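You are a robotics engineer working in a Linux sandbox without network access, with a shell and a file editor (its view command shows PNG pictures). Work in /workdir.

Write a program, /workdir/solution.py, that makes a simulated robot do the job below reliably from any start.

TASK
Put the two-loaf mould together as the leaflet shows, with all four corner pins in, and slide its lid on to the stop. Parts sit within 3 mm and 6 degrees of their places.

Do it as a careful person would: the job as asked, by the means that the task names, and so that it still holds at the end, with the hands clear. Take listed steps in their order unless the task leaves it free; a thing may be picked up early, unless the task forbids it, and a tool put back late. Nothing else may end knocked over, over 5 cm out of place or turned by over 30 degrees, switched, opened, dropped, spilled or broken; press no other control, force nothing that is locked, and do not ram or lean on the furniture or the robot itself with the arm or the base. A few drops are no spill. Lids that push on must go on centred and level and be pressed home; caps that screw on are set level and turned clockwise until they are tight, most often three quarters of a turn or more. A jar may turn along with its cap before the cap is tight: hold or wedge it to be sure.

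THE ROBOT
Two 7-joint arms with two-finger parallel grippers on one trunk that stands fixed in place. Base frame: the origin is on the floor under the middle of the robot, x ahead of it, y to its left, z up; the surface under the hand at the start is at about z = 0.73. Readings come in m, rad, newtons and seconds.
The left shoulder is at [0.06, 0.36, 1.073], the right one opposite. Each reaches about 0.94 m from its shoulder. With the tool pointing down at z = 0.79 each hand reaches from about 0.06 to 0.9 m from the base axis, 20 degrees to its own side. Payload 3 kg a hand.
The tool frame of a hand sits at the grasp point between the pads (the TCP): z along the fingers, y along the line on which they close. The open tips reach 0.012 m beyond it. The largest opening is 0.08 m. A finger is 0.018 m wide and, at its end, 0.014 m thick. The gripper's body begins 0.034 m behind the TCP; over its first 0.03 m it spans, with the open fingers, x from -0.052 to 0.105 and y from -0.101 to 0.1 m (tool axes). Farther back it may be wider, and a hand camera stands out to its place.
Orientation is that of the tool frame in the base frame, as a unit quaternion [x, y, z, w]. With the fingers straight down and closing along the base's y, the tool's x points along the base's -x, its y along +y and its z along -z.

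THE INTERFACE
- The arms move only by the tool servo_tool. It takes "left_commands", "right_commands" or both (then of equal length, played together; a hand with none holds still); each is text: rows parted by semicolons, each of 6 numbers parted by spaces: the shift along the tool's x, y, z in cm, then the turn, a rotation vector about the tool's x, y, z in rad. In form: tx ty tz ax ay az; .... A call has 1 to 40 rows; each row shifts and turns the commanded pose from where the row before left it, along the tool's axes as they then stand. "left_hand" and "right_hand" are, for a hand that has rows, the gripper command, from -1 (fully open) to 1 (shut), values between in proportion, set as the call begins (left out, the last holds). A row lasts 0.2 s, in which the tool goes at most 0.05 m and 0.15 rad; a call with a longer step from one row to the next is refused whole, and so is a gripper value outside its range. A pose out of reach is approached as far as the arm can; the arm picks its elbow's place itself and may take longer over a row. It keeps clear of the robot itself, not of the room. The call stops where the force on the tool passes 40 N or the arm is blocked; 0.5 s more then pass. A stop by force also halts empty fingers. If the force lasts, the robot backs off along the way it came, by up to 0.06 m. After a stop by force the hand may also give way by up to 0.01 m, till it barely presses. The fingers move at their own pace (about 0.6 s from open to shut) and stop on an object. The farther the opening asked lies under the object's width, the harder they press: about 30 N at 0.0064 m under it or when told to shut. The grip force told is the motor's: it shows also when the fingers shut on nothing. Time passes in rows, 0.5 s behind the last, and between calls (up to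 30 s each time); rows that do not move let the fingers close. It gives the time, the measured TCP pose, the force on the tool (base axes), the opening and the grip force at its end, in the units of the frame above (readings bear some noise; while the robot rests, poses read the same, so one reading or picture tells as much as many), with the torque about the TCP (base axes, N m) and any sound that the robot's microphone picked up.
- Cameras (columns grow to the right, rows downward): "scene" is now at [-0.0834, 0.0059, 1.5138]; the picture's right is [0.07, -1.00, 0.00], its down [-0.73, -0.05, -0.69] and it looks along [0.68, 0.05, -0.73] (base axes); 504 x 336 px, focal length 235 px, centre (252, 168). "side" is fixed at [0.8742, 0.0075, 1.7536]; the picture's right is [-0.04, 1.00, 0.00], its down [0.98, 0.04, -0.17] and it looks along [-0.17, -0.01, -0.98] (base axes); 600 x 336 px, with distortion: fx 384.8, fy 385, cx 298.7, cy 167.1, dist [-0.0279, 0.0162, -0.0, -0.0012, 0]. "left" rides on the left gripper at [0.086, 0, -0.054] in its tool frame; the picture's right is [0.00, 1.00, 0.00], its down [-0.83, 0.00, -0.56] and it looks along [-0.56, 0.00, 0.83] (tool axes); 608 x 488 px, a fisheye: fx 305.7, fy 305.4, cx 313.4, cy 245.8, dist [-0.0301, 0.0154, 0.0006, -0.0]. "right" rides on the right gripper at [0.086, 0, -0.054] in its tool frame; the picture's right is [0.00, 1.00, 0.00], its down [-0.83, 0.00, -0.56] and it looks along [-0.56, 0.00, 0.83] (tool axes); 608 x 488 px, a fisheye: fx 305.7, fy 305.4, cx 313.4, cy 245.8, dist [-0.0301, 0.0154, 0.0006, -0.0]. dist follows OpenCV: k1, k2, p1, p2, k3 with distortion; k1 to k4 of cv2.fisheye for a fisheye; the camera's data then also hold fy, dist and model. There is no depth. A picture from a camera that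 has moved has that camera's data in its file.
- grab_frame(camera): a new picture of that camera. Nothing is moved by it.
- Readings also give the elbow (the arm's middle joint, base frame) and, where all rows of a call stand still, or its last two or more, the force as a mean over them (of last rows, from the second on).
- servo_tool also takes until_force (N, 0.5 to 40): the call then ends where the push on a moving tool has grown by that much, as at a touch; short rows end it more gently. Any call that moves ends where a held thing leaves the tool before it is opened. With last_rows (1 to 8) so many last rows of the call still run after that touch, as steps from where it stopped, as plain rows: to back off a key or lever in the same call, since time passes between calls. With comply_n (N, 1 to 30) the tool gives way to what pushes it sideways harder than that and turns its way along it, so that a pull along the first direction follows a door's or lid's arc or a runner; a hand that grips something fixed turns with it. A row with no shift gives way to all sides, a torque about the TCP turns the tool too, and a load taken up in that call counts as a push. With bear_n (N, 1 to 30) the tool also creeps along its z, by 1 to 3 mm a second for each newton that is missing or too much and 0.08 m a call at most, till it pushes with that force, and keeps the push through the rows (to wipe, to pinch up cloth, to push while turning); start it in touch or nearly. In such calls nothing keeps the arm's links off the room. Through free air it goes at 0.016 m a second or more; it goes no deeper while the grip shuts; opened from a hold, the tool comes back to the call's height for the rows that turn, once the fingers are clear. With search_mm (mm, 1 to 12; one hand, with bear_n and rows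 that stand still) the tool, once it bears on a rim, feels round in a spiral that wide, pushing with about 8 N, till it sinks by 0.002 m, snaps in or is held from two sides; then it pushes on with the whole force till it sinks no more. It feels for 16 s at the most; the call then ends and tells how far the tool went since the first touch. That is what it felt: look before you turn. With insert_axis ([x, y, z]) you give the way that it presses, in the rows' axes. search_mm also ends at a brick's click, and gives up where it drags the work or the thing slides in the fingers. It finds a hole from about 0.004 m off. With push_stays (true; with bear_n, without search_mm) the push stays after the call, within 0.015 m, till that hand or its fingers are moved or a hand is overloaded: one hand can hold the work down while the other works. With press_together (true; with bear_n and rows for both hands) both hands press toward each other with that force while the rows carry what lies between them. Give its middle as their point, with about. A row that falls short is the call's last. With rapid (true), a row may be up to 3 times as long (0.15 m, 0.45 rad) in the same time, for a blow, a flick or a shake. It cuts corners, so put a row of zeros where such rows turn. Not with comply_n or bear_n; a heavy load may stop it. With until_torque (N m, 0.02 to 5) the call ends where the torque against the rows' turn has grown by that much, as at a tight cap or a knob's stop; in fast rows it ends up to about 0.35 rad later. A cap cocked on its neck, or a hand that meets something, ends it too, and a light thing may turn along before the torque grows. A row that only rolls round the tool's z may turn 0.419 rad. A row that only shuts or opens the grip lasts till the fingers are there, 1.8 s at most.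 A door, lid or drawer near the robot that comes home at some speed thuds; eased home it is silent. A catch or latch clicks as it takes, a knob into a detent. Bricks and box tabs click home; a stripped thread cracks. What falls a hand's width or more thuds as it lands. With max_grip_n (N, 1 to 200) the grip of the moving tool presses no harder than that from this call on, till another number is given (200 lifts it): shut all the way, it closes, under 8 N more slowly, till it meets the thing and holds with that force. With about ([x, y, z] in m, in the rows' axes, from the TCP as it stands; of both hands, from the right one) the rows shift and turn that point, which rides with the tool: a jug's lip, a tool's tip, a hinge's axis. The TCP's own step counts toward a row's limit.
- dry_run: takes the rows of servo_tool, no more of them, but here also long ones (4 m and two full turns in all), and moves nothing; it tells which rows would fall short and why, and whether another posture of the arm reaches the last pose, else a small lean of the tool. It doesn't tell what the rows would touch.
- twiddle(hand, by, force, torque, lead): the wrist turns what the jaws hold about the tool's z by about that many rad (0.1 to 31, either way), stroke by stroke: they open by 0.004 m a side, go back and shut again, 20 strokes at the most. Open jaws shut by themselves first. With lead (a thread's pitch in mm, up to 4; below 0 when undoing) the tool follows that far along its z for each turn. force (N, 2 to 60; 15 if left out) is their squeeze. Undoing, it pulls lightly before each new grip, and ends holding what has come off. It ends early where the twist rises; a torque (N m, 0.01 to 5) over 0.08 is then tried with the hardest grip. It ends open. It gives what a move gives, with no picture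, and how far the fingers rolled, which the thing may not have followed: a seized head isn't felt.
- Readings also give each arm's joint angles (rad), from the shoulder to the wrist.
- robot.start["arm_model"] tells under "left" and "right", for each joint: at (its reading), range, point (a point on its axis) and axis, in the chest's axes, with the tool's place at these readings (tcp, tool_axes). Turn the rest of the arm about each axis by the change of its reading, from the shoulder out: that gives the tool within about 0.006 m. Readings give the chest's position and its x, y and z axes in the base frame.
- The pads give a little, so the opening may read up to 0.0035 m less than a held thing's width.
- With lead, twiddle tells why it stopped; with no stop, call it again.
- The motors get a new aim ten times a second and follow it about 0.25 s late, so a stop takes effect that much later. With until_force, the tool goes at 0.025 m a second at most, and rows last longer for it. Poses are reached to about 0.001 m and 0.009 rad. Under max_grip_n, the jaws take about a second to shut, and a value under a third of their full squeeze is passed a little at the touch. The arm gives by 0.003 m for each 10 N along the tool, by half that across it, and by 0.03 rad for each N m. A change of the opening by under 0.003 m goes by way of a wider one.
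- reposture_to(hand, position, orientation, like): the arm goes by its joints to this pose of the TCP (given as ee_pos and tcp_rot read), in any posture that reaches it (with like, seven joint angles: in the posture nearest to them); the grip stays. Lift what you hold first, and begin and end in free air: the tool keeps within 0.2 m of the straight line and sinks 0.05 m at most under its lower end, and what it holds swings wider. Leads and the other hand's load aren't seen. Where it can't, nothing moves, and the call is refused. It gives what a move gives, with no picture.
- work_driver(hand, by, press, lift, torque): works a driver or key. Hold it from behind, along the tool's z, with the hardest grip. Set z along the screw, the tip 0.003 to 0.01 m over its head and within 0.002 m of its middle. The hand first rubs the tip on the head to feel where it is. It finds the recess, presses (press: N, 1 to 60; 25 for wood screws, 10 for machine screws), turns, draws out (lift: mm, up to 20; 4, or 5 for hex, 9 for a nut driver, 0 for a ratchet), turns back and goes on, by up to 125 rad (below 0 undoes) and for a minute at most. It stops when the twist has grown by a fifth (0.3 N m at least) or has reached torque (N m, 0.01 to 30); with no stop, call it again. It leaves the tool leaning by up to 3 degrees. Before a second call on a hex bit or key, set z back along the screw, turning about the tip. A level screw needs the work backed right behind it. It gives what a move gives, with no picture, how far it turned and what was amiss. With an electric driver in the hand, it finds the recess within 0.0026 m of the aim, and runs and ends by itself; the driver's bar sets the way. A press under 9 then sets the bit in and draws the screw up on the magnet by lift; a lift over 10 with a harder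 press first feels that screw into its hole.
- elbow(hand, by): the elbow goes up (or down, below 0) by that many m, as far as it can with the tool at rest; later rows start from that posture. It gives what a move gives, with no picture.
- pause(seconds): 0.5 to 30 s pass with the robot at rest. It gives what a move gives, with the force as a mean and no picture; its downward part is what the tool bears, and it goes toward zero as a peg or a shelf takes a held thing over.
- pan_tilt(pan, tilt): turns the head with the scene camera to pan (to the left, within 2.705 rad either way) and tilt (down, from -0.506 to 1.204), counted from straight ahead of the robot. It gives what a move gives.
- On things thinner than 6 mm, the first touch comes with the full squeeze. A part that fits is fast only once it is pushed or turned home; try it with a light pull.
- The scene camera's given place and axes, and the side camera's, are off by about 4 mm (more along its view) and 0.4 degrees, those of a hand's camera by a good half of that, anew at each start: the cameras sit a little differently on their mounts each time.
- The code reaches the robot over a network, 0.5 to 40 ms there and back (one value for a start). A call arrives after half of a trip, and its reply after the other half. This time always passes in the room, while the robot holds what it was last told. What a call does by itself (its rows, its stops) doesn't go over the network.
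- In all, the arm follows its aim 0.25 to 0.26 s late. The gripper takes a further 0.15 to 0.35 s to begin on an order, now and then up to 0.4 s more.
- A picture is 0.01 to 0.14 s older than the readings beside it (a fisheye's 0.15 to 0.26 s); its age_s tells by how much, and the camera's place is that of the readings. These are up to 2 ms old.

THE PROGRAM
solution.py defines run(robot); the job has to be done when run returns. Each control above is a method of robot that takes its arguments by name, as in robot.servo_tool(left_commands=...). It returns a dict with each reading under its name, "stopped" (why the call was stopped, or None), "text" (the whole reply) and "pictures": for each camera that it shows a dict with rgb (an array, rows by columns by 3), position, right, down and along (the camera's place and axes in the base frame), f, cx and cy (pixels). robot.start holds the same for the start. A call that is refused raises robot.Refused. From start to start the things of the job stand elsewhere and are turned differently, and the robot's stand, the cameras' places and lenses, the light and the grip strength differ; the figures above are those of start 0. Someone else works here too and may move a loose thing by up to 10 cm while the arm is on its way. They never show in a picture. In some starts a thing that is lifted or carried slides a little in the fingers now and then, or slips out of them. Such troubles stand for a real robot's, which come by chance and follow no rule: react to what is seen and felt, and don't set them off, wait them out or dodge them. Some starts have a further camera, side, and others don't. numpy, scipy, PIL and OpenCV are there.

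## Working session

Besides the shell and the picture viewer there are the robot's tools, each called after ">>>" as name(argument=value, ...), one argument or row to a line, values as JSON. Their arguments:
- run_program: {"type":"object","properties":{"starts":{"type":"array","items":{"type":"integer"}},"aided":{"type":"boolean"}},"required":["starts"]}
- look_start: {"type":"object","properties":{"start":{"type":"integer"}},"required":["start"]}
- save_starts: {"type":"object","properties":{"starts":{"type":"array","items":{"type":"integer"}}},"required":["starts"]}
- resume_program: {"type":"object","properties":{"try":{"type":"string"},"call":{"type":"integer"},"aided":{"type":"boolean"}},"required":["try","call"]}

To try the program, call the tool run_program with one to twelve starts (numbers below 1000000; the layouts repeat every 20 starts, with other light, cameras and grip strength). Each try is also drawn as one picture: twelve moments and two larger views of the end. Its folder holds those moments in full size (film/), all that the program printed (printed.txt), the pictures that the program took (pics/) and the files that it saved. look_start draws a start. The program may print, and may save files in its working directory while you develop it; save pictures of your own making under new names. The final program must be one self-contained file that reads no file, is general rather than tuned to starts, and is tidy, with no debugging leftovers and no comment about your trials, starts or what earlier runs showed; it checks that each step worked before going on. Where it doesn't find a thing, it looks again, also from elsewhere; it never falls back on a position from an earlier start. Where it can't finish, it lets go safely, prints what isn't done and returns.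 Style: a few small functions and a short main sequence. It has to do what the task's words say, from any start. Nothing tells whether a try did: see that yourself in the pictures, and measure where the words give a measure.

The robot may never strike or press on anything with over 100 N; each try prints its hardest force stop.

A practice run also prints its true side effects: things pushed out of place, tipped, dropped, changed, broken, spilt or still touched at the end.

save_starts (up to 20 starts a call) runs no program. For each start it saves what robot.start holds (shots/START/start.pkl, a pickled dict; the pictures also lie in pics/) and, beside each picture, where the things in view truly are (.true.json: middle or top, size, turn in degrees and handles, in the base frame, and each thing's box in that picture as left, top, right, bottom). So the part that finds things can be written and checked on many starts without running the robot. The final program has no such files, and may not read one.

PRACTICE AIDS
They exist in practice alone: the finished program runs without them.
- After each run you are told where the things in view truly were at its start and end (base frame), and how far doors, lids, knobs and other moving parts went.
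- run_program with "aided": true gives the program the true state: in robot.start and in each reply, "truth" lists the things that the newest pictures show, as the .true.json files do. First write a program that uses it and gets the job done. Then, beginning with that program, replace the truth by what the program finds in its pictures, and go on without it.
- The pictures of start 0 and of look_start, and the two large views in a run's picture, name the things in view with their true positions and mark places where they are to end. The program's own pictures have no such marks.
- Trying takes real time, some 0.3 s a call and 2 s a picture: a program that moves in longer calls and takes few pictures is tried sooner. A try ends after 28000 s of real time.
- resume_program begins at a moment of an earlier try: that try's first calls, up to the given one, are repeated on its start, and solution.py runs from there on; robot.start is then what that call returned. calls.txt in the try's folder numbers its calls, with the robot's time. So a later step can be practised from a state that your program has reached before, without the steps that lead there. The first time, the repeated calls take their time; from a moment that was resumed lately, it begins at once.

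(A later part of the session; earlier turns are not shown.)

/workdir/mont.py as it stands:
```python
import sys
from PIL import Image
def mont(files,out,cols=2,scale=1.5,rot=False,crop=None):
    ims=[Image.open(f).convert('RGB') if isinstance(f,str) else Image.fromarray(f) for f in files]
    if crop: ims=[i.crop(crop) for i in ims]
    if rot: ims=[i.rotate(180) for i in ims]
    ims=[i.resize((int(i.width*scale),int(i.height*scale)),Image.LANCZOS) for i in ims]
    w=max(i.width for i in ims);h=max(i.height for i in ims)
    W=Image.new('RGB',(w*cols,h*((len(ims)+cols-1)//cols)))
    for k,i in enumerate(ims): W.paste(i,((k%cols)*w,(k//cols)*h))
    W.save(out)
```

>>> run_program(
  starts=[78,79,80,81,82,83,84,85,86,87,88,89],
)

```text
start 78: the program ran to its end; ended at 527 s after 301 calls; force stops 1, the hardest at 40 N; side effects: none; picture: runs/029_start78/film.png
truly, at the start (base frame, m): black mould base middle [0.837, -0.052, 0.738], turned -90.0 degrees; black sliding lid middle [0.656, -0.032, 0.747], turned -107.0 degrees; long mould side middle [0.737, 0.215, 0.776], turned -4.0 degrees; short mould end middle [0.638, 0.152, 0.775], turned -4.0 degrees; long mould side middle [0.74, 0.259, 0.776], turned -4.0 degrees; short mould end middle [0.826, 0.139, 0.775], turned -4.0 degrees; copper divider middle [0.733, 0.154, 0.769], turned -4.0 degrees; brass corner pin middle [0.672, -0.292, 0.771], turned -82.0 degrees; brass corner pin middle [0.716, -0.286, 0.771], turned -82.0 degrees; brass corner pin middle [0.761, -0.28, 0.771], turned -82.0 degrees; brass corner pin middle [0.805, -0.274, 0.771], turned -82.0 degrees; slotted holder middle [0.736, 0.198, 0.745], turned -4.0 degrees; red press bar middle [0.75,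 0.338, 0.76], turned 0.0 degrees; grey clamp plate middle [0.75, 0.406, 0.76], turned 0.0 degrees; white nozzle middle [0.657, 0.48, 0.75], turned -90.0 degrees; pin holder middle [0.739, -0.283, 0.752], turned 8.0 degrees
truly, at the end (base frame, m): black mould base middle [0.631, -0.043, 0.738], turned -90.0 degrees; black sliding lid middle [0.633, -0.043, 0.825], turned -90.0 degrees; long mould side middle [0.67, -0.043, 0.776], turned 90.0 degrees; short mould end middle [0.631, 0.07, 0.775], turned -180.0 degrees; long mould side middle [0.593, -0.043, 0.776], turned -90.0 degrees; short mould end middle [0.632, -0.157, 0.775], turned 0.0 degrees; copper divider middle [0.631, -0.043, 0.78], turned 0.0 degrees; brass corner pin middle [0.665, 0.075, 0.77], turned 0.0 degrees; brass corner pin middle [0.597, 0.074, 0.77], turned 1.0 degrees; brass corner pin middle [0.666, -0.16, 0.77], turned 1.0 degrees; brass corner pin middle [0.598, -0.161, 0.77], turned 0.0 degrees; white nozzle middle [0.657, 0.48, 0.75], turned -90.0 degrees; white nozzle middle [0.657, 0.535, 0.75], turned -90.0 degrees; grey clamp plate middle [0.75, 0.406, 0.76], turned 0.0 degrees; red press bar middle [0.75, 0.338, 0.76], turned 0.0 degrees; ribbed drying board middle [0.75, 0.44, 0.742], turned -90.0 degrees

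start 79: the program ran to its end; ended at 499 s after 265 calls; force stops 0; side effects: none; picture: runs/029_start79/film.png
truly, at the start (base frame, m): black mould base middle [0.833, -0.086, 0.738], turned -71.0 degrees; black sliding lid middle [0.655, -0.095, 0.747], turned -84.0 degrees; long mould side middle [0.721, 0.216, 0.776], turned -4.0 degrees; short mould end middle [0.622, 0.152, 0.775], turned -4.0 degrees; long mould side middle [0.724, 0.26, 0.776], turned -4.0 degrees; short mould end middle [0.81, 0.139, 0.775], turned -4.0 degrees; copper divider middle [0.717, 0.154, 0.769], turned -4.0 degrees; brass corner pin middle [0.663, -0.322, 0.771], turned -92.0 degrees; brass corner pin middle [0.708, -0.323, 0.771], turned -92.0 degrees; brass corner pin middle [0.753, -0.325, 0.771], turned -92.0 degrees; brass corner pin middle [0.798, -0.327, 0.771], turned -92.0 degrees; slotted holder middle [0.72, 0.199, 0.745], turned -4.0 degrees; pin holder middle [0.73, -0.324, 0.752], turned -2.0 degrees; red press bar middle [0.75, 0.338, 0.76], turned 0.0 degrees; grey clamp plate middle [0.75, 0.406, 0.76], turned 0.0 degrees; white nozzle middle [0.657, 0.48, 0.75], turned -90.0 degrees
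truly, at the end (base frame, m): black mould base middle [0.632, -0.075, 0.738], turned -90.0 degrees; black sliding lid middle [0.632, -0.077, 0.825], turned -89.0 degrees; long mould side middle [0.671, -0.075, 0.776], turned 90.0 degrees; short mould end middle [0.631, 0.038, 0.775], turned -179.0 degrees; long mould side middle [0.593, -0.075, 0.776], turned -89.0 degrees; short mould end middle [0.633, -0.189, 0.775], turned 0.0 degrees; copper divider middle [0.632, -0.075, 0.78], turned 0.0 degrees; brass corner pin middle [0.665, 0.043, 0.77], turned 1.0 degrees; brass corner pin middle [0.598, 0.042, 0.77], turned 1.0 degrees; brass corner pin middle [0.667, -0.192, 0.77], turned 0.0 degrees; brass corner pin middle [0.599, -0.193, 0.77], turned 1.0 degrees; white nozzle middle [0.657, 0.48, 0.75], turned -90.0 degrees; white nozzle middle [0.657, 0.535, 0.75], turned -90.0 degrees; grey clamp plate middle [0.75, 0.406, 0.76], turned 0.0 degrees; pin holder middle [0.73, -0.324, 0.752], turned -2.0 degrees; red press bar middle [0.75, 0.338, 0.76], turned 0.0 degrees

start 80: the program ran to its end; ended at 518 s after 295 calls; force stops 0; side effects: none; picture: runs/029_start80/film.png
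truly, at the start (base frame, m): black mould base middle [0.834, -0.065, 0.738], turned -82.0 degrees; black sliding lid middle [0.628, -0.111, 0.747], turned -88.0 degrees; long mould side middle [0.738, 0.199, 0.776], turned -6.0 degrees; short mould end middle [0.637, 0.14, 0.775], turned -6.0 degrees; long mould side middle [0.743, 0.243, 0.776], turned -6.0 degrees; short mould end middle [0.824, 0.119, 0.775], turned -6.0 degrees; copper divider middle [0.731, 0.138, 0.769], turned -6.0 degrees; brass corner pin middle [0.703, -0.278, 0.771], turned -89.0 degrees; brass corner pin middle [0.748, -0.277, 0.771], turned -89.0 degrees; brass corner pin middle [0.793, -0.276, 0.771], turned -89.0 degrees; brass corner pin middle [0.838, -0.275, 0.771], turned -89.0 degrees; slotted holder middle [0.736, 0.183, 0.745], turned -6.0 degrees; red press bar middle [0.75, 0.338, 0.76], turned 0.0 degrees; pin holder middle [0.771, -0.276, 0.752], turned 1.0 degrees; grey clamp plate middle [0.75, 0.406, 0.76], turned 0.0 degrees; white nozzle middle [0.657, 0.48, 0.75], turned -90.0 degrees
truly, at the end (base frame, m): black mould base middle [0.631, -0.066, 0.738], turned -91.0 degrees; black sliding lid middle [0.629, -0.067, 0.825], turned -91.0 degrees; long mould side middle [0.67, -0.066, 0.776], turned 89.0 degrees; short mould end middle [0.632, 0.048, 0.775], turned 180.0 degrees; long mould side middle [0.592, -0.065, 0.776], turned -90.0 degrees; short mould end middle [0.63, -0.179, 0.775], turned -1.0 degrees; copper divider middle [0.631, -0.065, 0.78], turned -1.0 degrees; brass corner pin middle [0.665, 0.051, 0.77], turned 1.0 degrees; brass corner pin middle [0.598, 0.052, 0.77], turned -1.0 degrees; brass corner pin middle [0.664, -0.183, 0.77],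 turned -1.0 degrees; brass corner pin middle [0.596, -0.183, 0.77], turned 0.0 degrees; white nozzle middle [0.657, 0.48, 0.75], turned -90.0 degrees; grey clamp plate middle [0.75, 0.406, 0.76], turned 0.0 degrees; red press bar middle [0.75, 0.338, 0.76], turned 0.0 degrees; ribbed drying board middle [0.75, 0.44, 0.742], turned -90.0 degrees; brass thumb nut middle [0.765, 0.48, 0.75], turned -90.0 degrees

start 81: the program ran to its end; ended at 494 s after 268 calls; force stops 0; side effects: none; picture: runs/029_start81/film.png
truly, at the start (base frame, m): black mould base middle [0.842, -0.076, 0.738], turned -89.0 degrees; black sliding lid middle [0.662, -0.105, 0.747], turned -100.0 degrees; long mould side middle [0.75, 0.218, 0.776], turned -8.0 degrees; short mould end middle [0.647, 0.162, 0.775], turned -8.0 degrees; long mould side middle [0.756, 0.262, 0.776], turned -8.0 degrees; short mould end middle [0.833, 0.136, 0.775], turned -8.0 degrees; copper divider middle [0.741, 0.157, 0.769], turned -8.0 degrees; brass corner pin middle [0.679, -0.285, 0.771], turned -107.0 degrees; brass corner pin middle [0.722, -0.298, 0.771], turned -107.0 degrees; brass corner pin middle [0.765, -0.311, 0.771], turned -107.0 degrees; brass corner pin middle [0.808, -0.323, 0.771], turned -107.0 degrees; white nozzle middle [0.657, 0.535, 0.75], turned -90.0 degrees; white nozzle middle [0.657, 0.48, 0.75], turned -90.0 degrees; pin holder middle [0.744, -0.304, 0.752], turned -17.0 degrees; steel barrel middle [0.78, 0.925, 0.776], turned -90.0 degrees; brass thumb nut middle [0.765, 0.48, 0.75], turned -90.0 degrees
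truly, at the end (base frame, m): black mould base middle [0.63, -0.047, 0.738], turned -90.0 degrees; black sliding lid middle [0.629, -0.047, 0.825], turned -90.0 degrees; long mould side middle [0.669, -0.046, 0.776], turned 90.0 degrees; short mould end middle [0.629, 0.067, 0.775], turned -180.0 degrees; long mould side middle [0.591, -0.046, 0.776], turned -90.0 degrees; short mould end middle [0.63, -0.16, 0.775], turned 0.0 degrees; copper divider middle [0.629, -0.047, 0.78], turned 0.0 degrees; brass corner pin middle [0.663, 0.07, 0.77], turned 1.0 degrees; brass corner pin middle [0.595, 0.07, 0.77], turned 0.0 degrees; brass corner pin middle [0.664, -0.164, 0.77], turned 0.0 degrees; brass corner pin middle [0.597, -0.164, 0.77], turned 0.0 degrees; white nozzle middle [0.657, 0.48, 0.75], turned -90.0 degrees; white nozzle middle [0.657, 0.535, 0.75], turned -90.0 degrees; grey clamp plate middle [0.75, 0.406, 0.76], turned 0.0 degrees; red press bar middle [0.75, 0.338, 0.76], turned 0.0 degrees; ribbed drying board middle [0.75, 0.44, 0.742], turned -90.0 degrees

start 82: the program ran to its end; ended at 492 s after 276 calls; force stops 0; side effects: none; picture: runs/029_start82/film.png
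truly, at the start (base frame, m): black mould base middle [0.816, -0.109, 0.738], turned -95.0 degrees; black sliding lid middle [0.659, -0.098, 0.747], turned -82.0 degrees; long mould side middle [0.737, 0.211, 0.776], turned -13.0 degrees; short mould end middle [0.629, 0.163, 0.775], turned -13.0 degrees; long mould side middle [0.747, 0.254, 0.776], turned -13.0 degrees; short mould end middle [0.813, 0.121, 0.775], turned -13.0 degrees; copper divider middle [0.723, 0.15, 0.769], turned -13.0 degrees; brass corner pin middle [0.717, -0.327, 0.771], turned -82.0 degrees; brass corner pin middle [0.762, -0.321, 0.771], turned -82.0 degrees; brass corner pin middle [0.806, -0.315, 0.771], turned -82.0 degrees; brass corner pin middle [0.851, -0.309, 0.771], turned -82.0 degrees; red press bar middle [0.75, 0.338, 0.76], turned 0.0 degrees; slotted holder middle [0.733, 0.194, 0.745], turned -13.0 degrees; grey clamp plate middle [0.75, 0.406, 0.76], turned 0.0 degrees; white nozzle middle [0.657, 0.48, 0.75], turned -90.0 degrees; ribbed drying board middle [0.75, 0.44, 0.742], turned -90.0 degrees
truly, at the end (base frame, m): black mould base middle [0.632, -0.066, 0.738], turned -91.0 degrees; black sliding lid middle [0.633, -0.065, 0.825], turned -91.0 degrees; long mould side middle [0.671, -0.066, 0.776], turned 89.0 degrees; short mould end middle [0.633, 0.048, 0.775], turned 179.0 degrees; long mould side middle [0.593, -0.065, 0.776], turned -91.0 degrees; short mould end middle [0.631, -0.179, 0.775], turned -1.0 degrees; copper divider middle [0.632, -0.066, 0.78], turned -1.0 degrees; brass corner pin middle [0.667, 0.051, 0.77], turned 0.0 degrees; brass corner pin middle [0.6, 0.052, 0.77], turned -1.0 degrees; brass corner pin middle [0.664, -0.184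, 0.77], turned -2.0 degrees; brass corner pin middle [0.597, -0.183, 0.77], turned -1.0 degrees; white nozzle middle [0.657, 0.48, 0.75], turned -90.0 degrees; white nozzle middle [0.657, 0.535, 0.75], turned -90.0 degrees; grey clamp plate middle [0.75, 0.406, 0.76], turned 0.0 degrees; red press bar middle [0.75, 0.338, 0.76], turned 0.0 degrees; ribbed drying board middle [0.75, 0.44, 0.742], turned -90.0 degrees

start 83: the program ran to its end; ended at 490 s after 271 calls; force stops 0; side effects: none; picture: runs/029_start83/film.png
truly, at the start (base frame, m): black mould base middle [0.804, -0.099, 0.738], turned -92.0 degrees; black sliding lid middle [0.655, -0.069, 0.747], turned -94.0 degrees; long mould side middle [0.817, 0.228, 0.776], turned 5.0 degrees; short mould end middle [0.729, 0.15, 0.775], turned 5.0 degrees; long mould side middle [0.813, 0.272, 0.776], turned 5.0 degrees; short mould end middle [0.916, 0.166, 0.775], turned 5.0 degrees; copper divider middle [0.822, 0.166, 0.769], turned 5.0 degrees; brass corner pin middle [0.659, -0.301, 0.771], turned -86.0 degrees; brass corner pin middle [0.704, -0.298, 0.771], turned -86.0 degrees; brass corner pin middle [0.749, -0.295, 0.771], turned -86.0 degrees; brass corner pin middle [0.794, -0.292, 0.771], turned -86.0 degrees; pin holder middle [0.726, -0.297, 0.752], turned 4.0 degrees; red press bar middle [0.75, 0.338, 0.76], turned 0.0 degrees; grey clamp plate middle [0.75, 0.406, 0.76], turned 0.0 degrees; slotted holder middle [0.818, 0.211, 0.745], turned 5.0 degrees; white nozzle middle [0.657, 0.48, 0.75], turned -90.0 degrees
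truly, at the end (base frame, m): black mould base middle [0.633, -0.064, 0.738], turned -90.0 degrees; black sliding lid middle [0.633, -0.064, 0.825], turned -90.0 degrees; long mould side middle [0.671, -0.064, 0.776], turned 90.0 degrees; short mould end middle [0.633, 0.049, 0.775], turned 180.0 degrees; long mould side middle [0.594, -0.064, 0.776], turned -90.0 degrees; short mould end middle [0.632, -0.178, 0.775], turned 0.0 degrees; copper divider middle [0.632, -0.064, 0.78], turned 0.0 degrees; brass corner pin middle [0.666, 0.053, 0.77], turned 0.0 degrees; brass corner pin middle [0.599, 0.053, 0.77], turned -1.0 degrees; brass corner pin middle [0.666, -0.182, 0.77], turned 0.0 degrees; brass corner pin middle [0.599, -0.182, 0.77], turned -1.0 degrees; white nozzle middle [0.657, 0.48, 0.75], turned -90.0 degrees; grey clamp plate middle [0.75, 0.406, 0.76], turned 0.0 degrees; red press bar middle [0.75, 0.338, 0.76], turned 0.0 degrees; pin holder middle [0.726, -0.297, 0.752], turned 4.0 degrees; ribbed drying board middle [0.75, 0.44, 0.742], turned -90.0 degrees

start 84: the program ran to its end; ended at 523 s after 282 calls; force stops 0; side effects: none; picture: runs/029_start84/film.png
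truly, at the start (base frame, m): black mould base middle [0.811, -0.11, 0.738], turned -88.0 degrees; black sliding lid middle [0.638, -0.082, 0.747], turned -97.0 degrees; long mould side middle [0.766, 0.205, 0.776], turned -6.0 degrees; short mould end middle [0.665, 0.144, 0.775], turned -6.0 degrees; long mould side middle [0.77, 0.248, 0.776], turned -6.0 degrees; short mould end middle [0.852, 0.126, 0.775], turned -6.0 degrees; copper divider middle [0.76, 0.143, 0.769], turned -6.0 degrees; brass corner pin middle [0.763, -0.296, 0.771], turned -87.0 degrees; brass corner pin middle [0.808, -0.294, 0.771], turned -87.0 degrees; brass corner pin middle [0.853, -0.291, 0.771], turned -87.0 degrees; brass corner pin middle [0.898, -0.289, 0.771], turned -87.0 degrees; red press bar middle [0.75, 0.338, 0.76], turned 0.0 degrees; slotted holder middle [0.764, 0.188, 0.745], turned -6.0 degrees; grey clamp plate middle [0.75, 0.406, 0.76], turned 0.0 degrees; white nozzle middle [0.657, 0.48, 0.75], turned -90.0 degrees; ribbed drying board middle [0.75, 0.44, 0.742], turned -90.0 degrees
truly, at the end (base frame, m): black mould base middle [0.63, -0.06, 0.738], turned -91.0 degrees; black sliding lid middle [0.631, -0.059, 0.825], turned -91.0 degrees; long mould side middle [0.669, -0.06, 0.776], turned 89.0 degrees; short mould end middle [0.631, 0.054, 0.775], turned 179.0 degrees; long mould side middle [0.591, -0.059, 0.776], turned -91.0 degrees; short mould end middle [0.629, -0.173, 0.775], turned -1.0 degrees; copper divider middle [0.631, -0.06, 0.78], turned -1.0 degrees; brass corner pin middle [0.666, 0.057, 0.77], turned -1.0 degrees; brass corner pin middle [0.598, 0.058, 0.77], turned -1.0 degrees; brass corner pin middle [0.663, -0.177, 0.77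], turned 0.0 degrees; brass corner pin middle [0.595, -0.177, 0.77], turned -1.0 degrees; white nozzle middle [0.657, 0.48, 0.75], turned -90.0 degrees; white nozzle middle [0.657, 0.535, 0.75], turned -90.0 degrees; grey clamp plate middle [0.75, 0.406, 0.76], turned 0.0 degrees; red press bar middle [0.75, 0.338, 0.76], turned 0.0 degrees; ribbed drying board middle [0.75, 0.44, 0.742], turned -90.0 degrees

start 85: the program ran to its end; ended at 522 s after 298 calls; force stops 0; side effects: none; picture: runs/029_start85/film.png
truly, at the start (base frame, m): black mould base middle [0.843, -0.077, 0.738], turned -96.0 degrees; black sliding lid middle [0.669, -0.1, 0.747], turned -75.0 degrees; long mould side middle [0.741, 0.209, 0.776], turned -12.0 degrees; short mould end middle [0.635, 0.161, 0.775], turned -12.0 degrees; long mould side middle [0.751, 0.252, 0.776], turned -12.0 degrees; short mould end middle [0.818, 0.121, 0.775], turned -12.0 degrees; copper divider middle [0.728, 0.149, 0.769], turned -12.0 degrees; brass corner pin middle [0.611, -0.304, 0.771], turned -89.0 degrees; brass corner pin middle [0.656, -0.303, 0.771], turned -89.0 degrees; brass corner pin middle [0.701, -0.302, 0.771], turned -89.0 degrees; brass corner pin middle [0.746, -0.301, 0.771], turned -89.0 degrees; pin holder middle [0.679, -0.303, 0.752], turned 1.0 degrees; red press bar middle [0.75, 0.338, 0.76], turned 0.0 degrees; slotted holder middle [0.738, 0.193, 0.745], turned -12.0 degrees; grey clamp plate middle [0.75, 0.406, 0.76], turned 0.0 degrees; white nozzle middle [0.657, 0.48, 0.75], turned -90.0 degrees
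truly, at the end (base frame, m): black mould base middle [0.631, -0.062, 0.738], turned -90.0 degrees; black sliding lid middle [0.632, -0.061, 0.825], turned -90.0 degrees; long mould side middle [0.67, -0.062, 0.776], turned 90.0 degrees; short mould end middle [0.631, 0.052, 0.775], turned -180.0 degrees; long mould side middle [0.593, -0.062, 0.776], turned -90.0 degrees; short mould end middle [0.632, -0.175, 0.775], turned 0.0 degrees; copper divider middle [0.631, -0.062, 0.78], turned 0.0 degrees; brass corner pin middle [0.665, 0.056, 0.77], turned 1.0 degrees; brass corner pin middle [0.597, 0.056, 0.77], turned 1.0 degrees; brass corner pin middle [0.666, -0.179, 0.77], turned 0.0 degrees; brass corner pin middle [0.599, -0.179, 0.77], turned 0.0 degrees; white nozzle middle [0.657, 0.48, 0.75], turned -90.0 degrees; pin holder middle [0.678, -0.303, 0.752], turned 1.0 degrees; white nozzle middle [0.657, 0.535, 0.75], turned -90.0 degrees; grey clamp plate middle [0.75, 0.406, 0.76], turned 0.0 degrees; red press bar middle [0.75, 0.338, 0.76], turned 0.0 degrees

start 86: the program ran to its end; ended at 527 s after 295 calls; force stops 0; side effects: none; picture: runs/029_start86/film.png
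truly, at the start (base frame, m): black mould base middle [0.8, -0.091, 0.738], turned -91.0 degrees; black sliding lid middle [0.642, -0.104, 0.747], turned -92.0 degrees; long mould side middle [0.812, 0.232, 0.776], turned 4.0 degrees; short mould end middle [0.723, 0.155, 0.775], turned 4.0 degrees; long mould side middle [0.809, 0.276, 0.776], turned 4.0 degrees; short mould end middle [0.911, 0.169, 0.775], turned 4.0 degrees; copper divider middle [0.817, 0.17, 0.769], turned 4.0 degrees; brass corner pin middle [0.63, -0.309, 0.771], turned -84.0 degrees; brass corner pin middle [0.675, -0.304, 0.771], turned -84.0 degrees; brass corner pin middle [0.72, -0.3, 0.771], turned -84.0 degrees; brass corner pin middle [0.764, -0.295, 0.771], turned -84.0 degrees; red press bar middle [0.75, 0.338, 0.76], turned 0.0 degrees; grey clamp plate middle [0.75, 0.406, 0.76], turned 0.0 degrees; white nozzle middle [0.657, 0.48, 0.75], turned -90.0 degrees; slotted holder middle [0.813, 0.215, 0.745], turned 4.0 degrees; ribbed drying board middle [0.75, 0.44, 0.742], turned -90.0 degrees
truly, at the end (base frame, m): black mould base middle [0.633, -0.041, 0.738], turned -90.0 degrees; black sliding lid middle [0.632, -0.042, 0.825], turned -89.0 degrees; long mould side middle [0.672, -0.04, 0.776], turned 90.0 degrees; short mould end middle [0.632, 0.072, 0.775], turned -179.0 degrees; long mould side middle [0.594, -0.041, 0.776], turned -90.0 degrees; short mould end middle [0.634, -0.155, 0.775], turned 1.0 degrees; copper divider middle [0.632, -0.041, 0.78], turned 1.0 degrees; brass corner pin middle [0.666, 0.076, 0.77], turned 1.0 degrees; brass corner pin middle [0.598, 0.076, 0.77], turned 0.0 degrees; brass corner pin middle [0.668, -0.158, 0.77], turned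 1.0 degrees; brass corner pin middle [0.6, -0.159, 0.77], turned 1.0 degrees; white nozzle middle [0.657, 0.48, 0.75], turned -90.0 degrees; white nozzle middle [0.657, 0.535, 0.75], turned -90.0 degrees; pin holder middle [0.697, -0.302, 0.752], turned 6.0 degrees; grey clamp plate middle [0.75, 0.406, 0.76], turned 0.0 degrees; red press bar middle [0.75, 0.338, 0.76], turned 0.0 degrees

start 87: the program ran to its end; ended at 485 s after 263 calls; force stops 0; side effects: none; picture: runs/029_start87/film.png
truly, at the start (base frame, m): black mould base middle [0.855, -0.076, 0.738], turned -105.0 degrees; black sliding lid middle [0.669, -0.114, 0.747], turned -104.0 degrees; long mould side middle [0.739, 0.22, 0.776], turned -3.0 degrees; short mould end middle [0.642, 0.154, 0.775], turned -3.0 degrees; long mould side middle [0.741, 0.264, 0.776], turned -3.0 degrees; short mould end middle [0.83, 0.146, 0.775], turned -3.0 degrees; copper divider middle [0.736, 0.158, 0.769], turned -3.0 degrees; brass corner pin middle [0.61, -0.294, 0.771], turned -87.0 degrees; brass corner pin middle [0.655, -0.291, 0.771], turned -87.0 degrees; brass corner pin middle [0.7, -0.289, 0.771], turned -87.0 degrees; brass corner pin middle [0.745, -0.286, 0.771], turned -87.0 degrees; slotted holder middle [0.738, 0.203, 0.745], turned -3.0 degrees; pin holder middle [0.677, -0.29, 0.752], turned 3.0 degrees; red press bar middle [0.75, 0.338, 0.76], turned 0.0 degrees; grey clamp plate middle [0.75, 0.406, 0.76], turned 0.0 degrees; white nozzle middle [0.657, 0.48, 0.75], turned -90.0 degrees
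truly, at the end (base frame, m): black mould base middle [0.63, -0.034, 0.738], turned -90.0 degrees; black sliding lid middle [0.631, -0.034, 0.825], turned -90.0 degrees; long mould side middle [0.669, -0.034, 0.776], turned 90.0 degrees; short mould end middle [0.631, 0.079, 0.775], turned 180.0 degrees; long mould side middle [0.592, -0.034, 0.776], turned -90.0 degrees; short mould end middle [0.63, -0.148, 0.775], turned 0.0 degrees; copper divider middle [0.631, -0.035, 0.78], turned 0.0 degrees; brass corner pin middle [0.665, 0.083, 0.77], turned 0.0 degrees; brass corner pin middle [0.597, 0.083, 0.77], turned 1.0 degrees; brass corner pin middle [0.664, -0.152, 0.77], turned 1.0 degrees; brass corner pin middle [0.597, -0.152, 0.77], turned 0.0 degrees; white nozzle middle [0.657, 0.48, 0.75], turned -90.0 degrees; white nozzle middle [0.657, 0.535, 0.75], turned -90.0 degrees; pin holder middle [0.677, -0.29, 0.752], turned 4.0 degrees; grey clamp plate middle [0.75, 0.406, 0.76], turned 0.0 degrees; red press bar middle [0.75, 0.338, 0.76], turned 0.0 degrees

start 88: the program ran to its end; ended at 486 s after 266 calls; force stops 0; side effects: none; picture: runs/029_start88/film.png
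truly, at the start (base frame, m): black mould base middle [0.846, -0.087, 0.738], turned -83.0 degrees; black sliding lid middle [0.692, -0.009, 0.747], turned -92.0 degrees; long mould side middle [0.714, 0.228, 0.776], turned 3.0 degrees; short mould end middle [0.624, 0.153, 0.775], turned 3.0 degrees; long mould side middle [0.712, 0.272, 0.776], turned 3.0 degrees; short mould end middle [0.812, 0.162, 0.775], turned 3.0 degrees; copper divider middle [0.717, 0.166, 0.769], turned 3.0 degrees; brass corner pin middle [0.601, -0.29, 0.771], turned -69.0 degrees; brass corner pin middle [0.643, -0.273, 0.771], turned -69.0 degrees; brass corner pin middle [0.685, -0.257, 0.771], turned -69.0 degrees; brass corner pin middle [0.727, -0.241, 0.771], turned -69.0 degrees; pin holder middle [0.664, -0.265, 0.752], turned 21.0 degrees; slotted holder middle [0.715, 0.211, 0.745], turned 3.0 degrees; red press bar middle [0.75, 0.338, 0.76], turned 0.0 degrees; grey clamp plate middle [0.75, 0.406, 0.76], turned 0.0 degrees; white nozzle middle [0.657, 0.48, 0.75], turned -90.0 degrees
truly, at the end (base frame, m): black mould base middle [0.631, -0.041, 0.738], turned -90.0 degrees; black sliding lid middle [0.632, -0.041, 0.825], turned -90.0 degrees; long mould side middle [0.67, -0.04, 0.776], turned 90.0 degrees; short mould end middle [0.631, 0.073, 0.775], turned -180.0 degrees; long mould side middle [0.593, -0.041, 0.776], turned -90.0 degrees; short mould end middle [0.632, -0.154, 0.775], turned 0.0 degrees; copper divider middle [0.631, -0.041, 0.78], turned 0.0 degrees; brass corner pin middle [0.665, 0.077, 0.77], turned 0.0 degrees; brass corner pin middle [0.597, 0.077, 0.77], turned 0.0 degrees; brass corner pin middle [0.666, -0.158, 0.77], turned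 -1.0 degrees; brass corner pin middle [0.598, -0.158, 0.77], turned 0.0 degrees; pin holder middle [0.632, -0.277, 0.752], turned 41.0 degrees; white nozzle middle [0.657, 0.48, 0.75], turned -90.0 degrees; white nozzle middle [0.657, 0.535, 0.75], turned -90.0 degrees; grey clamp plate middle [0.75, 0.406, 0.76], turned 0.0 degrees; red press bar middle [0.75, 0.338, 0.76], turned 0.0 degrees

start 89: the program ran to its end; ended at 510 s after 281 calls; force stops 0; side effects: none; picture: runs/029_start89/film.png
truly, at the start (base frame, m): black mould base middle [0.816, -0.075, 0.738], turned -84.0 degrees; black sliding lid middle [0.63, -0.05, 0.747], turned -93.0 degrees; long mould side middle [0.746, 0.209, 0.776], turned 12.0 degrees; short mould end middle [0.668, 0.121, 0.775], turned 12.0 degrees; long mould side middle [0.737, 0.252, 0.776], turned 12.0 degrees; short mould end middle [0.853, 0.159, 0.775], turned 12.0 degrees; copper divider middle [0.759, 0.148, 0.769], turned 12.0 degrees; brass corner pin middle [0.719, -0.298, 0.771], turned -78.0 degrees; brass corner pin middle [0.763, -0.289, 0.771], turned -78.0 degrees; brass corner pin middle [0.807, -0.28, 0.771], turned -78.0 degrees; brass corner pin middle [0.851, -0.271, 0.771], turned -78.0 degrees; slotted holder middle [0.75, 0.192, 0.745], turned 12.0 degrees; red press bar middle [0.75, 0.338, 0.76], turned 0.0 degrees; grey clamp plate middle [0.75, 0.406, 0.76], turned 0.0 degrees; pin holder middle [0.785, -0.285, 0.752], turned 12.0 degrees; ribbed drying board middle [0.75, 0.44, 0.742], turned -90.0 degrees
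truly, at the end (base frame, m): black mould base middle [0.632, -0.07, 0.738], turned -90.0 degrees; black sliding lid middle [0.632, -0.07, 0.825], turned -90.0 degrees; long mould side middle [0.67, -0.069, 0.776], turned 90.0 degrees; short mould end middle [0.631, 0.044, 0.775], turned -180.0 degrees; long mould side middle [0.593, -0.07, 0.776], turned -90.0 degrees; short mould end middle [0.632, -0.183, 0.775], turned 0.0 degrees; copper divider middle [0.632, -0.07, 0.78], turned 1.0 degrees; brass corner pin middle [0.665, 0.048, 0.77], turned 0.0 degrees; brass corner pin middle [0.597, 0.048, 0.77], turned 0.0 degrees; brass corner pin middle [0.666, -0.187, 0.77], turned 0.0 degrees; brass corner pin middle [0.598, -0.187, 0.77], turned 1.0 degrees; white nozzle middle [0.657, 0.48, 0.75], turned -90.0 degrees; white nozzle middle [0.657, 0.535, 0.75], turned -90.0 degrees; grey clamp plate middle [0.75, 0.406, 0.76], turned 0.0 degrees; red press bar middle [0.75, 0.338, 0.76], turned 0.0 degrees; ribbed drying board middle [0.75, 0.44, 0.742], turned -90.0 degrees
```

View /workdir/runs/029_start88/film.png

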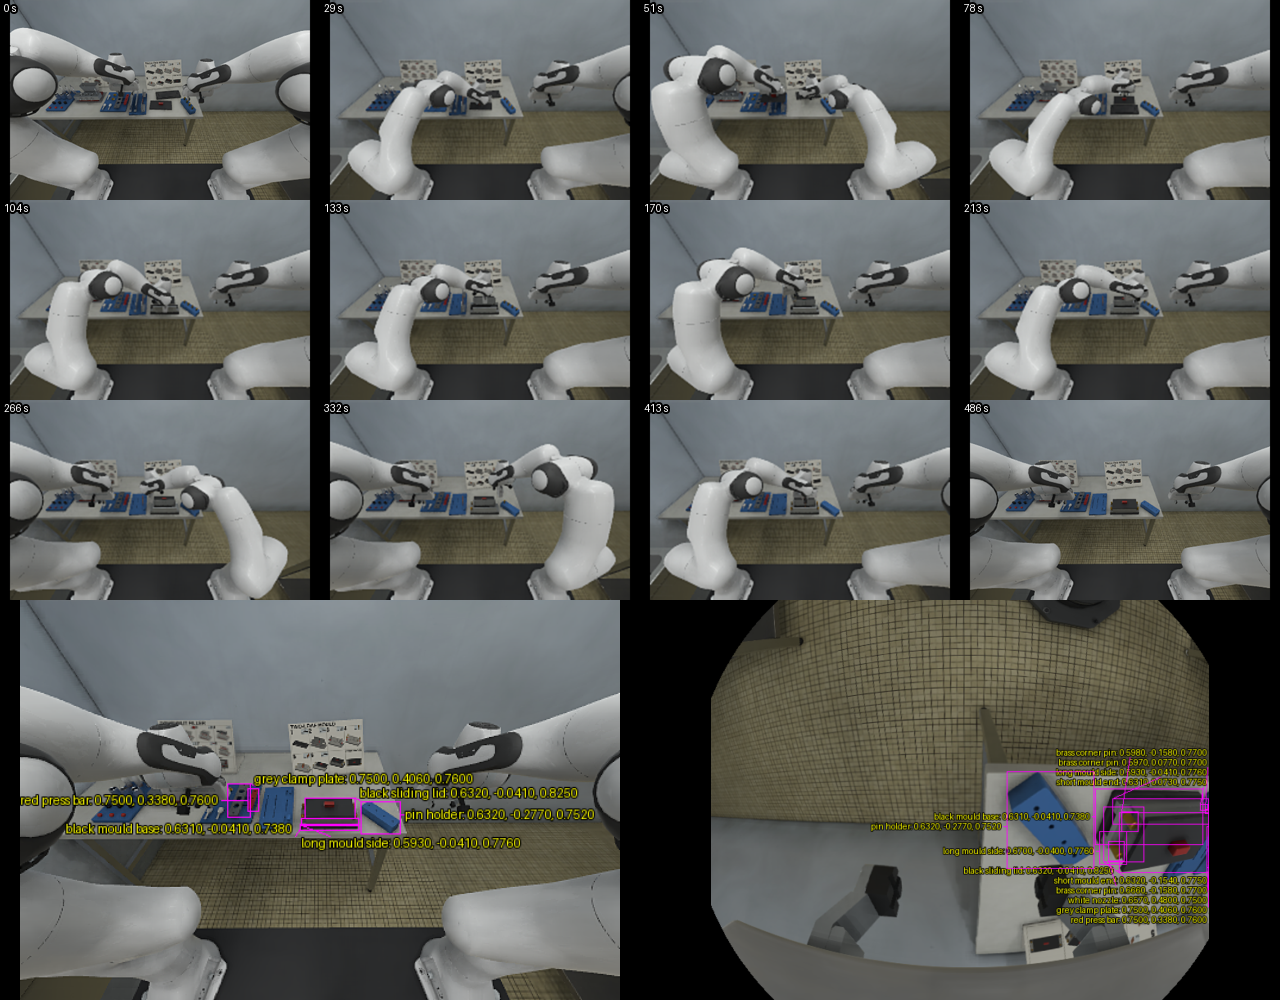

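```bash
cd /workdir; ls runs/029_start88 runs/029_start88/pics | head -80; head -40 runs/029_start88/calls.txt | cut -c1-150; cat runs/029_start*/printed.txt
```

```text
runs/029_start88:
calls.txt
film
film.png
pics
printed.txt
solution.py

runs/029_start88/pics:
000_left.json
000_left.png
000_right.json
000_right.png
000_scene.json
000_scene.png
000_side.json
000_side.png
003_right.json
003_right.png
008_left.json
008_left.png
014_left.json
014_left.png
029_right.json
029_right.png
039_right.json
039_right.png
050_left.json
050_left.png
055_left.json
055_left.png
066_left.json
066_left.png
075_left.json
075_left.png
080_left.json
080_left.png
090_left.json
090_left.png
100_left.json
100_left.png
105_left.json
105_left.png
115_left.json
115_left.png
124_left.json
124_left.png
129_left.json
129_left.png
140_left.json
140_left.png
153_left.json
153_left.png
159_right.json
159_right.png
163_right.json
163_right.png
174_right.json
174_right.png
182_right.json
182_right.png
187_right.json
187_right.png
196_right.json
196_right.png
205_right.json
205_right.png
210_right.json
210_right.png
223_right.json
223_right.png
229_right.json
229_right.png
234_right.json
234_right.png
244_right.json
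244_right.png
252_right.json
252_right.png
258_left.json
1 2.6 s servo_tool
2 3.9 s pause
3 3.9 s grab_frame
4 9.0 s servo_tool
5 10.7 s servo_tool
6 12.0 s pause
7 12.0 s grab_frame
8 16.5 s servo_tool
9 20.9 s servo_tool
10 22.2 s pause
11 22.2 s grab_frame
12 24.5 s servo_tool
13 25.2 s servo_tool
14 27.2 s servo_tool
15 28.8 s servo_tool
16 32.1 s servo_tool
17 34.0 s servo_tool
18 35.4 s servo_tool
19 39.2 s servo_tool
20 44.1 s servo_tool
21 45.5 s pause
22 45.5 s grab_frame
23 48.3 s servo_tool
24 49.7 s servo_tool
25 51.4 s servo_tool
26 53.1 s servo_tool
27 57.5 s servo_tool
28 58.8 s servo_tool
29 60.1 s pause
30 60.1 s grab_frame
31 64.2 s servo_tool
32 66.3 s servo_tool
33 71.3 s servo_tool
34 74.7 s servo_tool
35 75.8 s servo_tool
36 77.6 s servo_tool
37 78.9 s pause
38 78.9 s grab_frame
39 81.5 s servo_tool
40 84.0 s servo_tool
```

```bash
cd /workdir && python3 -c "
from mont import mont
mont(['runs/029_start88/pics/003_right.png','runs/029_start88/pics/029_right.png','runs/029_start88/pics/039_right.png'],'o.png',3,0.9,None)" ; cat truth.py | head -30; cat dev.py | head -60
```

```text
import json,glob
def things(s):
    out=[]
    for f in sorted(glob.glob(f'shots/{s}/pics/*.true.json')):
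        for t in json.load(open(f))['things']:
            if not any(o['name']==t['name'] and o['centre']==t['centre'] for o in out): out.append(t)
    return out
import pickle,glob,sys,time
import numpy as np
np.set_printoptions(precision=2,suppress=True,linewidth=170)
for f in sorted(glob.glob('/workdir/src/*.py')): exec(compile(open(f).read(),f,'exec'))
from mont import mont
def tools_of(r):
    T={}
    for h in HANDS:
        T[h]=frame(*np.array(r[h+'_ee_pos'])*1000);T[h][:3,:3]=Rotation.from_quat(r[h+'_tcp_rot']).as_matrix()@np.diag([-1,1,-1])
    return T,{h:r[h+'_width']*1000 for h in HANDS}
def load_views(run):
    S=pickle.load(open(f'/workdir/runs/{run}/shots.pkl','rb'))
    N=frame(-85.8,0,54.2);N[:3,:3]=[[0,.8271,.5621],[1,0,0],[0,.5621,-.8271]];M={h:Body(h,None,N.copy(),h) for h in HANDS}
    return S,M,[View(s['cam'],s['pic'],M[s['cam']],*tools_of(s['r'])) if s['cam'] in HANDS else None for s in S]
def overlay(v,targets,bodies,scale=1.6,gain=1.8,mag=6):
    im=cv2.resize(np.clip(v.rgb*gain,0,255).astype('u1'),None,fx=scale,fy=scale,interpolation=cv2.INTER_CUBIC)
    for b in targets:
        e=v.edges(b,bodies)
        if not len(e):continue
        P=b.place(v.tools);u=v.project(carry(P,e[:,0]));q,n,w=v.match(P,e,2)
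        for a,c,k in zip(u,q,w):
            f=lambda p:tuple(((p+.5)*scale*16).astype(int).tolist())
            if k>0.1: cv2.line(im,f(a),f(a+(c-a)*mag),(255,0,0),1,cv2.LINE_AA,4)
            cv2.circle(im,f(a),14,(0,255,0) if k>0.1 else (255,0,255),-1,cv2.LINE_AA,4)
    return im
def desc(b): return np.r_[b.pose[:3,3],Rotation.from_matrix(b.pose[:3,:3]).as_euler('ZYX',degrees=True)]
def ortho(v,T,u,w,ur,wr,s,gain=1.5,grid=5):
    a=np.arange(ur[0],ur[1],1/s);b=np.arange(wr[1],wr[0],-1/s)
    p=a[None,:,None]*np.array(u)+b[:,None,None]*np.array(w)
    im=np.clip(v.sample(v.project(carry(T,p)))*gain,0,255).astype('u1').copy()
    for x in range(int(np.ceil(ur[0]/grid))*grid,int(ur[1]),grid):
        cv2.putText(im,str(x),(int((x-ur[0])*s),10),0,.35,(255,255,0))
        for y in range(int(np.ceil(wr[0]/grid))*grid,int(wr[1]),grid): cv2.circle(im,(int((x-ur[0])*s),int((wr[1]-y)*s)),1,(0,255,0),-1)
    for y in range(int(np.ceil(wr[0]/grid))*grid,int(wr[1]),grid): cv2.putText(im,str(y),(0,int((wr[1]-y)*s)),0,.35,(255,255,0))
    return im
class _R: 
    def __init__(s,r,p): s.start=dict(r,pictures={h:p for h in HANDS})
def bench_at(S,i):
    """the Bench as it was when shot i was taken, and that view"""
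    s=S[i];b=Bench(_R(s['r'],s['pic']));by={x.name:x for x in b.bodies}
    for n,p,br in s['world']: by[n].pose=p;by[n].bearer=by.get(br,br)
    b.rig.mounts[s['cam']].pose=s['mount'] if np.linalg.norm(s['mount'][:3,3])>50 else inv(tools_of(s['r'])[0][s['cam']])@camera_pose(s['pic'])@s['mount']
    return b,View(s['cam'],s['pic'],b.rig.mounts[s['cam']],*tools_of(s['r']))
def shots(run): return pickle.load(open(sorted(glob.glob(f'/workdir/runs/{run}*/shots.pkl'),key=len)[0],'rb'))
KIND={'side':'long mould side','end':'short mould end','pin':'brass corner pin','divider':'copper divider','lid':'black sliding lid','base':'black mould base','rack':'slotted holder','holder':'pin holder'}
MID={'side':(0,5.15,30),'end':(0,-13,29.5),'pin':(0,0,-4),'divider':(0,0,34),'lid':(0,0,9),'base':(0,0,-8),'rack':(0,0,15),'holder':(0,0,22)}
def kind(b): return [w for w in b.name.split() if w in KIND][-1] if not b.name.startswith('pin ') or 'holder' in b.name else 'pin'
def true_of(s,b,tools):
    t=s['truth']
    if not t: return None
    t=t['things'] if isinstance(t,dict) else t
    k=kind(b);c=carry(b.place(tools),MID[k])
    L=[x for x in t if x['name']==KIND[k]]
    if not L: return None
    x=min(L,key=lambda x:np.linalg.norm(np.array(x['centre'])*1000-c))
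    return np.array(x['centre'])*1000-c,x
```

View /workdir/o.png

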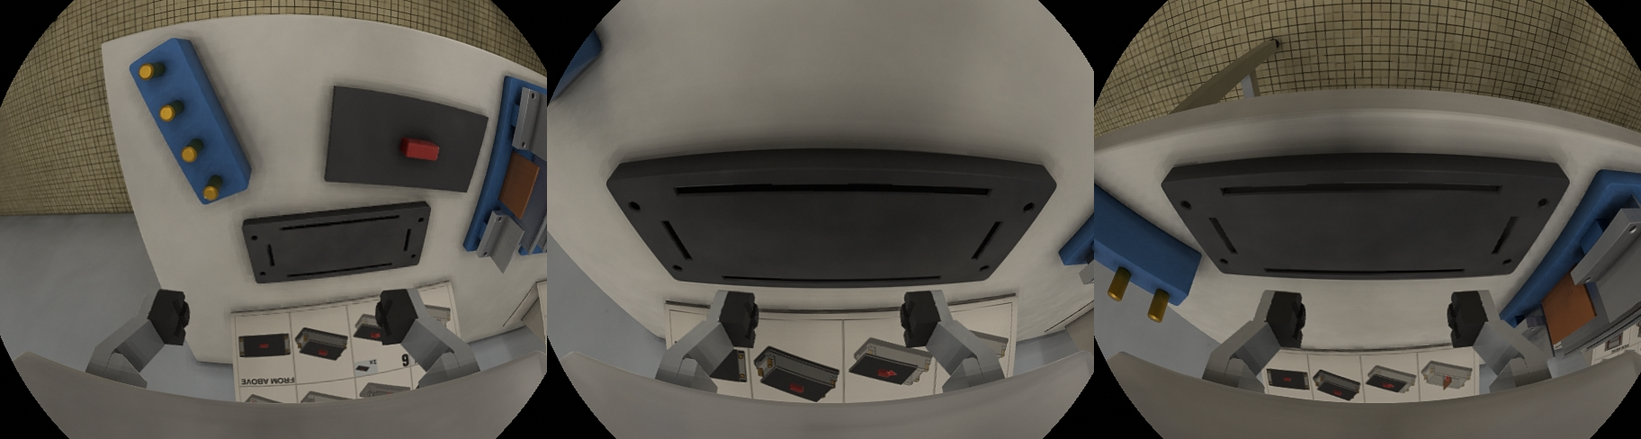

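```bash
cd /workdir && sed -n '/^def draw_base/,/^def working/p' runs/019_start28/solution.py; for d in runs/019_start* ; do echo $d; grep -n "refine base" $d/printed.txt | head -5 | cut -c1-130; done | head -80
```

```text
def draw_base(bench, goal):
    """Hooks the tips of the open fingers into the base's near slot and tows it to the goal, or beside that."""
    def hook(y, z):
        return hand_at(0, y, z, 90, 15)

    rig, base = bench.rig, bench.base
    close_in(bench, 'right', base, lambda: base.pose @ hook(-30, 60), opening=60)
    require(rig.home_in('right', base.pose @ hook(-30, 24)), 'the fingers met something above the base')
    rig.move('right', base.pose @ hook(-30, 8), step=4, until_force=6)
    z = rig.tool('right')[2, 3] - base.pose[2, 3]
    require(10.5 < z < 18, 'the fingers did not land on the base')
    rig.move('right', base.pose @ hook(-30, z - 5), base.pose @ hook(-43, z - 6), step=4)
    way = (goal - base.pose)[:3, 3]
    way[1] = np.clip(way[1], -0.4 * abs(way[0]), 0.4 * abs(way[0]))
    bend, end = (frame(*base.pose[:3, 3] + share * way, yaw_of(goal) - turn)
                 for share, turn in ((0.5, 0.28 * way[1]), (1, 0)))
    rig.move('right', bend @ hook(-43, z - 6), end @ hook(-43, z - 6), step=12)
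    rig.move('right', end @ hook(-41, z + 6), end @ hook(-43, z + 60), step=25)
    base.pose = end
    locate(bench, 'right', base)
    require(abs(base.pose - end)[0, 3] < 12 and abs(yaw_of(inv(end) @ base.pose)) < 5,
            'the base could not be drawn within reach')


def working_place(bench):
runs/019_start28
4:    refine base 0.94 [-0.92 -2.54  0.    0.    0.   -0.54] -> [845.36 -87.42 -83.04]
5:    refine base 0.94 [-0.31  6.37  0.    0.    0.    4.46] -> [845.35 -87.41 -83.04]
6:    refine base 0.94 [-0.47  0.5   0.    0.    0.   -8.04] -> [845.36 -87.42 -83.04]
7:    refine base 0.25 [-0.22  0.19  0.    0.    0.    1.02] -> [842.21 -87.8  -93.98]
41:    refine base 0.85 [-0.36  0.77  0.    0.    0.    0.02] -> [846.75 -87.08 -82.98]
runs/019_start31
4:    refine base 0.93 [1.07 1.34 0.   0.   0.   1.27] -> [840.57 -94.69 -73.73]
5:    refine base 0.93 [ 2.86 -2.74  0.    0.    0.   -6.22] -> [840.57 -94.68 -73.72]
6:    refine base 0.31 [-1.14 -1.2   0.    0.    0.    2.27] -> [834.67 -96.03 -80.23]
7:    refine base 0.30 [-0.65 -0.9   0.    0.    0.   -2.16] -> [834.91 -96.79 -67.16]
41:    refine base 0.90 [-0.09  0.2   0.    0.    0.   -0.06] -> [840.71 -94.9  -73.71]
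runs/019_start33
4:    refine base 0.93 [ 1.83 -0.9   0.    0.    0.   -0.46] -> [808.02 -74.79 -92.96]
5:    refine base 0.29 [-6.84  0.87  0.    0.    0.    2.08] -> [811.04 -75.41 -97.92]
6:    refine base 0.26 [0.55 0.76 0.   0.   0.   0.25] -> [ 806.63  -73.7  -102.25]
7:    refine base 0.24 [-1.63  0.99  0.    0.    0.    0.2 ] -> [803.76 -74.25 -82.3 ]
41:    refine base 0.89 [-0.46 -0.02  0.    0.    0.   -0.07] -> [808.05 -75.07 -92.97]
runs/019_start34
4:    refine base 0.92 [ 0.29 -1.12  0.    0.    0.   -0.14] -> [ 819.84  -82.04 -102.64]
5:    refine base 0.26 [-2.45  1.04  0.    0.    0.    3.35] -> [ 822.81  -83.05 -106.65]
6:    refine base 0.16 [2.21 1.15 0.   0.   0.   0.43] -> [816.05 -81.26 -92.07]
7:    refine base 0.19 [ 6.34 -1.63  0.    0.    0.   -4.1 ] -> [825.37 -82.34 -94.1 ]
41:    refine base 0.69 [-0.9  -0.15  0.    0.    0.    0.08] -> [ 820.19  -80.62 -102.64]
runs/019_start35
4:    refine base 0.92 [ 1.18 -0.83  0.    0.    0.    0.92] -> [808.28 -83.25 -84.08]
5:    refine base 0.27 [-1.01  1.32  0.    0.    0.    0.05] -> [801.32 -83.99 -89.95]
6:    refine base 0.28 [-2.4  -0.52  0.    0.    0.    3.61] -> [811.58 -82.58 -88.89]
7:    refine base 0.25 [ 1.25 -1.47  0.    0.    0.   -1.61] -> [801.91 -83.59 -76.61]
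42:    refine base 0.90 [0.51 0.42 0.   0.   0.   0.31] -> [809.36 -84.1  -83.71]
runs/019_start36
4:    refine base 0.94 [-0.63 -2.12  0.    0.    0.   -0.03] -> [809.95 -72.19 -95.03]
5:    refine base 0.94 [ 2.23  0.85  0.    0.    0.   -7.53] -> [809.95 -72.19 -95.03]
6:    refine base 0.22 [ 2.94 -0.95  0.    0.    0.    2.61] -> [ 816.32  -42.59 -102.39]
7:    refine base 0.25 [ 2.24 -2.16  0.    0.    0.   -3.82] -> [816.04 -72.42 -88.82]
42:    refine base 0.61 [-0.97  0.49  0.    0.    0.   -0.07] -> [810.86 -71.05 -95.11]
runs/019_start37
4:    refine base 0.92 [ 0.83 -0.88  0.    0.    0.   -0.93] -> [829.16 -82.87 -88.43]
5:    refine base 0.92 [-2.05 -1.02  0.    0.    0.    6.55] -> [829.16 -82.87 -88.45]
6:    refine base 0.29 [ 3.57  1.25  0.    0.    0.   -2.07] -> [834.85 -82.29 -82.07]
7:    refine base 0.22 [0.57 1.36 0.   0.   0.   2.76] -> [825.21 -88.85 -99.74]
41:    refine base 0.78 [0.01 0.57 0.   0.   0.   0.05] -> [830.83 -82.57 -88.44]
runs/019_start38
4:    refine base 0.94 [ 0.64 -1.55  0.    0.    0.    0.05] -> [837.45 -52.64 -89.95]
5:    refine base 0.94 [-5.5   0.74  0.    0.    0.    7.55] -> [837.45 -52.65 -89.95]
6:    refine base 0.27 [0.71 0.89 0.   0.   0.   0.95] -> [834.   -52.54 -79.05]
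7:    refine base 0.28 [ 3.97 -1.33  0.    0.    0.    1.37] -> [ 833.84  -52.59 -101.13]
42:    refine base 0.87 [-0.66 -0.38  0.    0.    0.   -0.02] -> [837.02 -51.99 -89.95]
runs/019_start39
4:    refine base 0.93 [ 0.17 -0.38  0.    0.    0.   -0.76] -> [832.7  -85.29 -70.76]
5:    refine base 0.93 [-2.69  0.3   0.    0.    0.    6.74] -> [832.71 -85.31 -70.76]
6:    refine base 0.27 [ 3.95  1.2   0.    0.    0.   -1.23] -> [832.89 -84.95 -63.73]
7:    refine base 0.25 [ 4.29  2.19  0.    0.    0.   -1.35] -> [828.15 -87.44 -58.85]
42:    refine base 0.87 [0.66 0.89 0.   0.   0.   0.04] -> [833.68 -86.1  -70.66]
runs/019_start40
4:    refine base 0.93 [-0.46 -1.19  0.    0.    0.    0.23] -> [834.76 -66.7  -82.27]
5:    refine base 0.93 [-3.3  -1.24  0.    0.    0.    7.73] -> [834.76 -66.7  -82.27]
6:    refine base 0.93 [ 2.28 -1.9   0.    0.    0.   -7.26] -> [834.76 -66.69 -82.26]
7:    refine base 0.25 [-3.08 -0.99  0.    0.    0.   -2.2 ] -> [828.13 -67.36 -74.7 ]
39:    refine base 0.56 [-0.94 -0.2   0.    0.    0.    0.08] -> [834.62 -65.58 -82.2 ]
runs/019_start41
4:    refine base 0.94 [-0.23 -2.04  0.    0.    0.    1.21] -> [842.96 -75.77 -88.79]
5:    refine base 0.32 [-0.43  0.1   0.    0.    0.    0.02] -> [836.14 -75.59 -94.98]
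6:    refine base 0.30 [-0.2  -0.82  0.    0.    0.   -1.88] -> [835.16 -75.95 -81.88]
7:    refine base 0.28 [ 4.83 -0.83  0.    0.    0.   -4.44] -> [848.24 -74.89 -81.94]
42:    refine base 0.81 [ 0.03 -0.1   0.    0.    0.   -0.08] -> [842.5  -76.44 -88.74]
runs/019_start42
4:    refine base 0.93 [ 1.37 -0.43  0.    0.    0.   -0.03] -> [ 817.45 -110.32  -95.03]
5:    refine base 0.30 [-0.48 -0.07  0.    0.    0.    0.12] -> [ 809.02 -108.52  -99.88]
6:    refine base 0.93 [-1.5  -0.9   0.    0.    0.    7.47] -> [ 817.45 -110.34  -95.03]
7:    refine base 0.93 [ 4.29 -0.74  0.    0.    0.   -7.53] -> [ 817.44 -110.32  -95.03]
41:    refine base 0.85 [-0.51 -0.62  0.    0.    0.   -0.05] -> [ 816.7  -109.59  -95.08]
```

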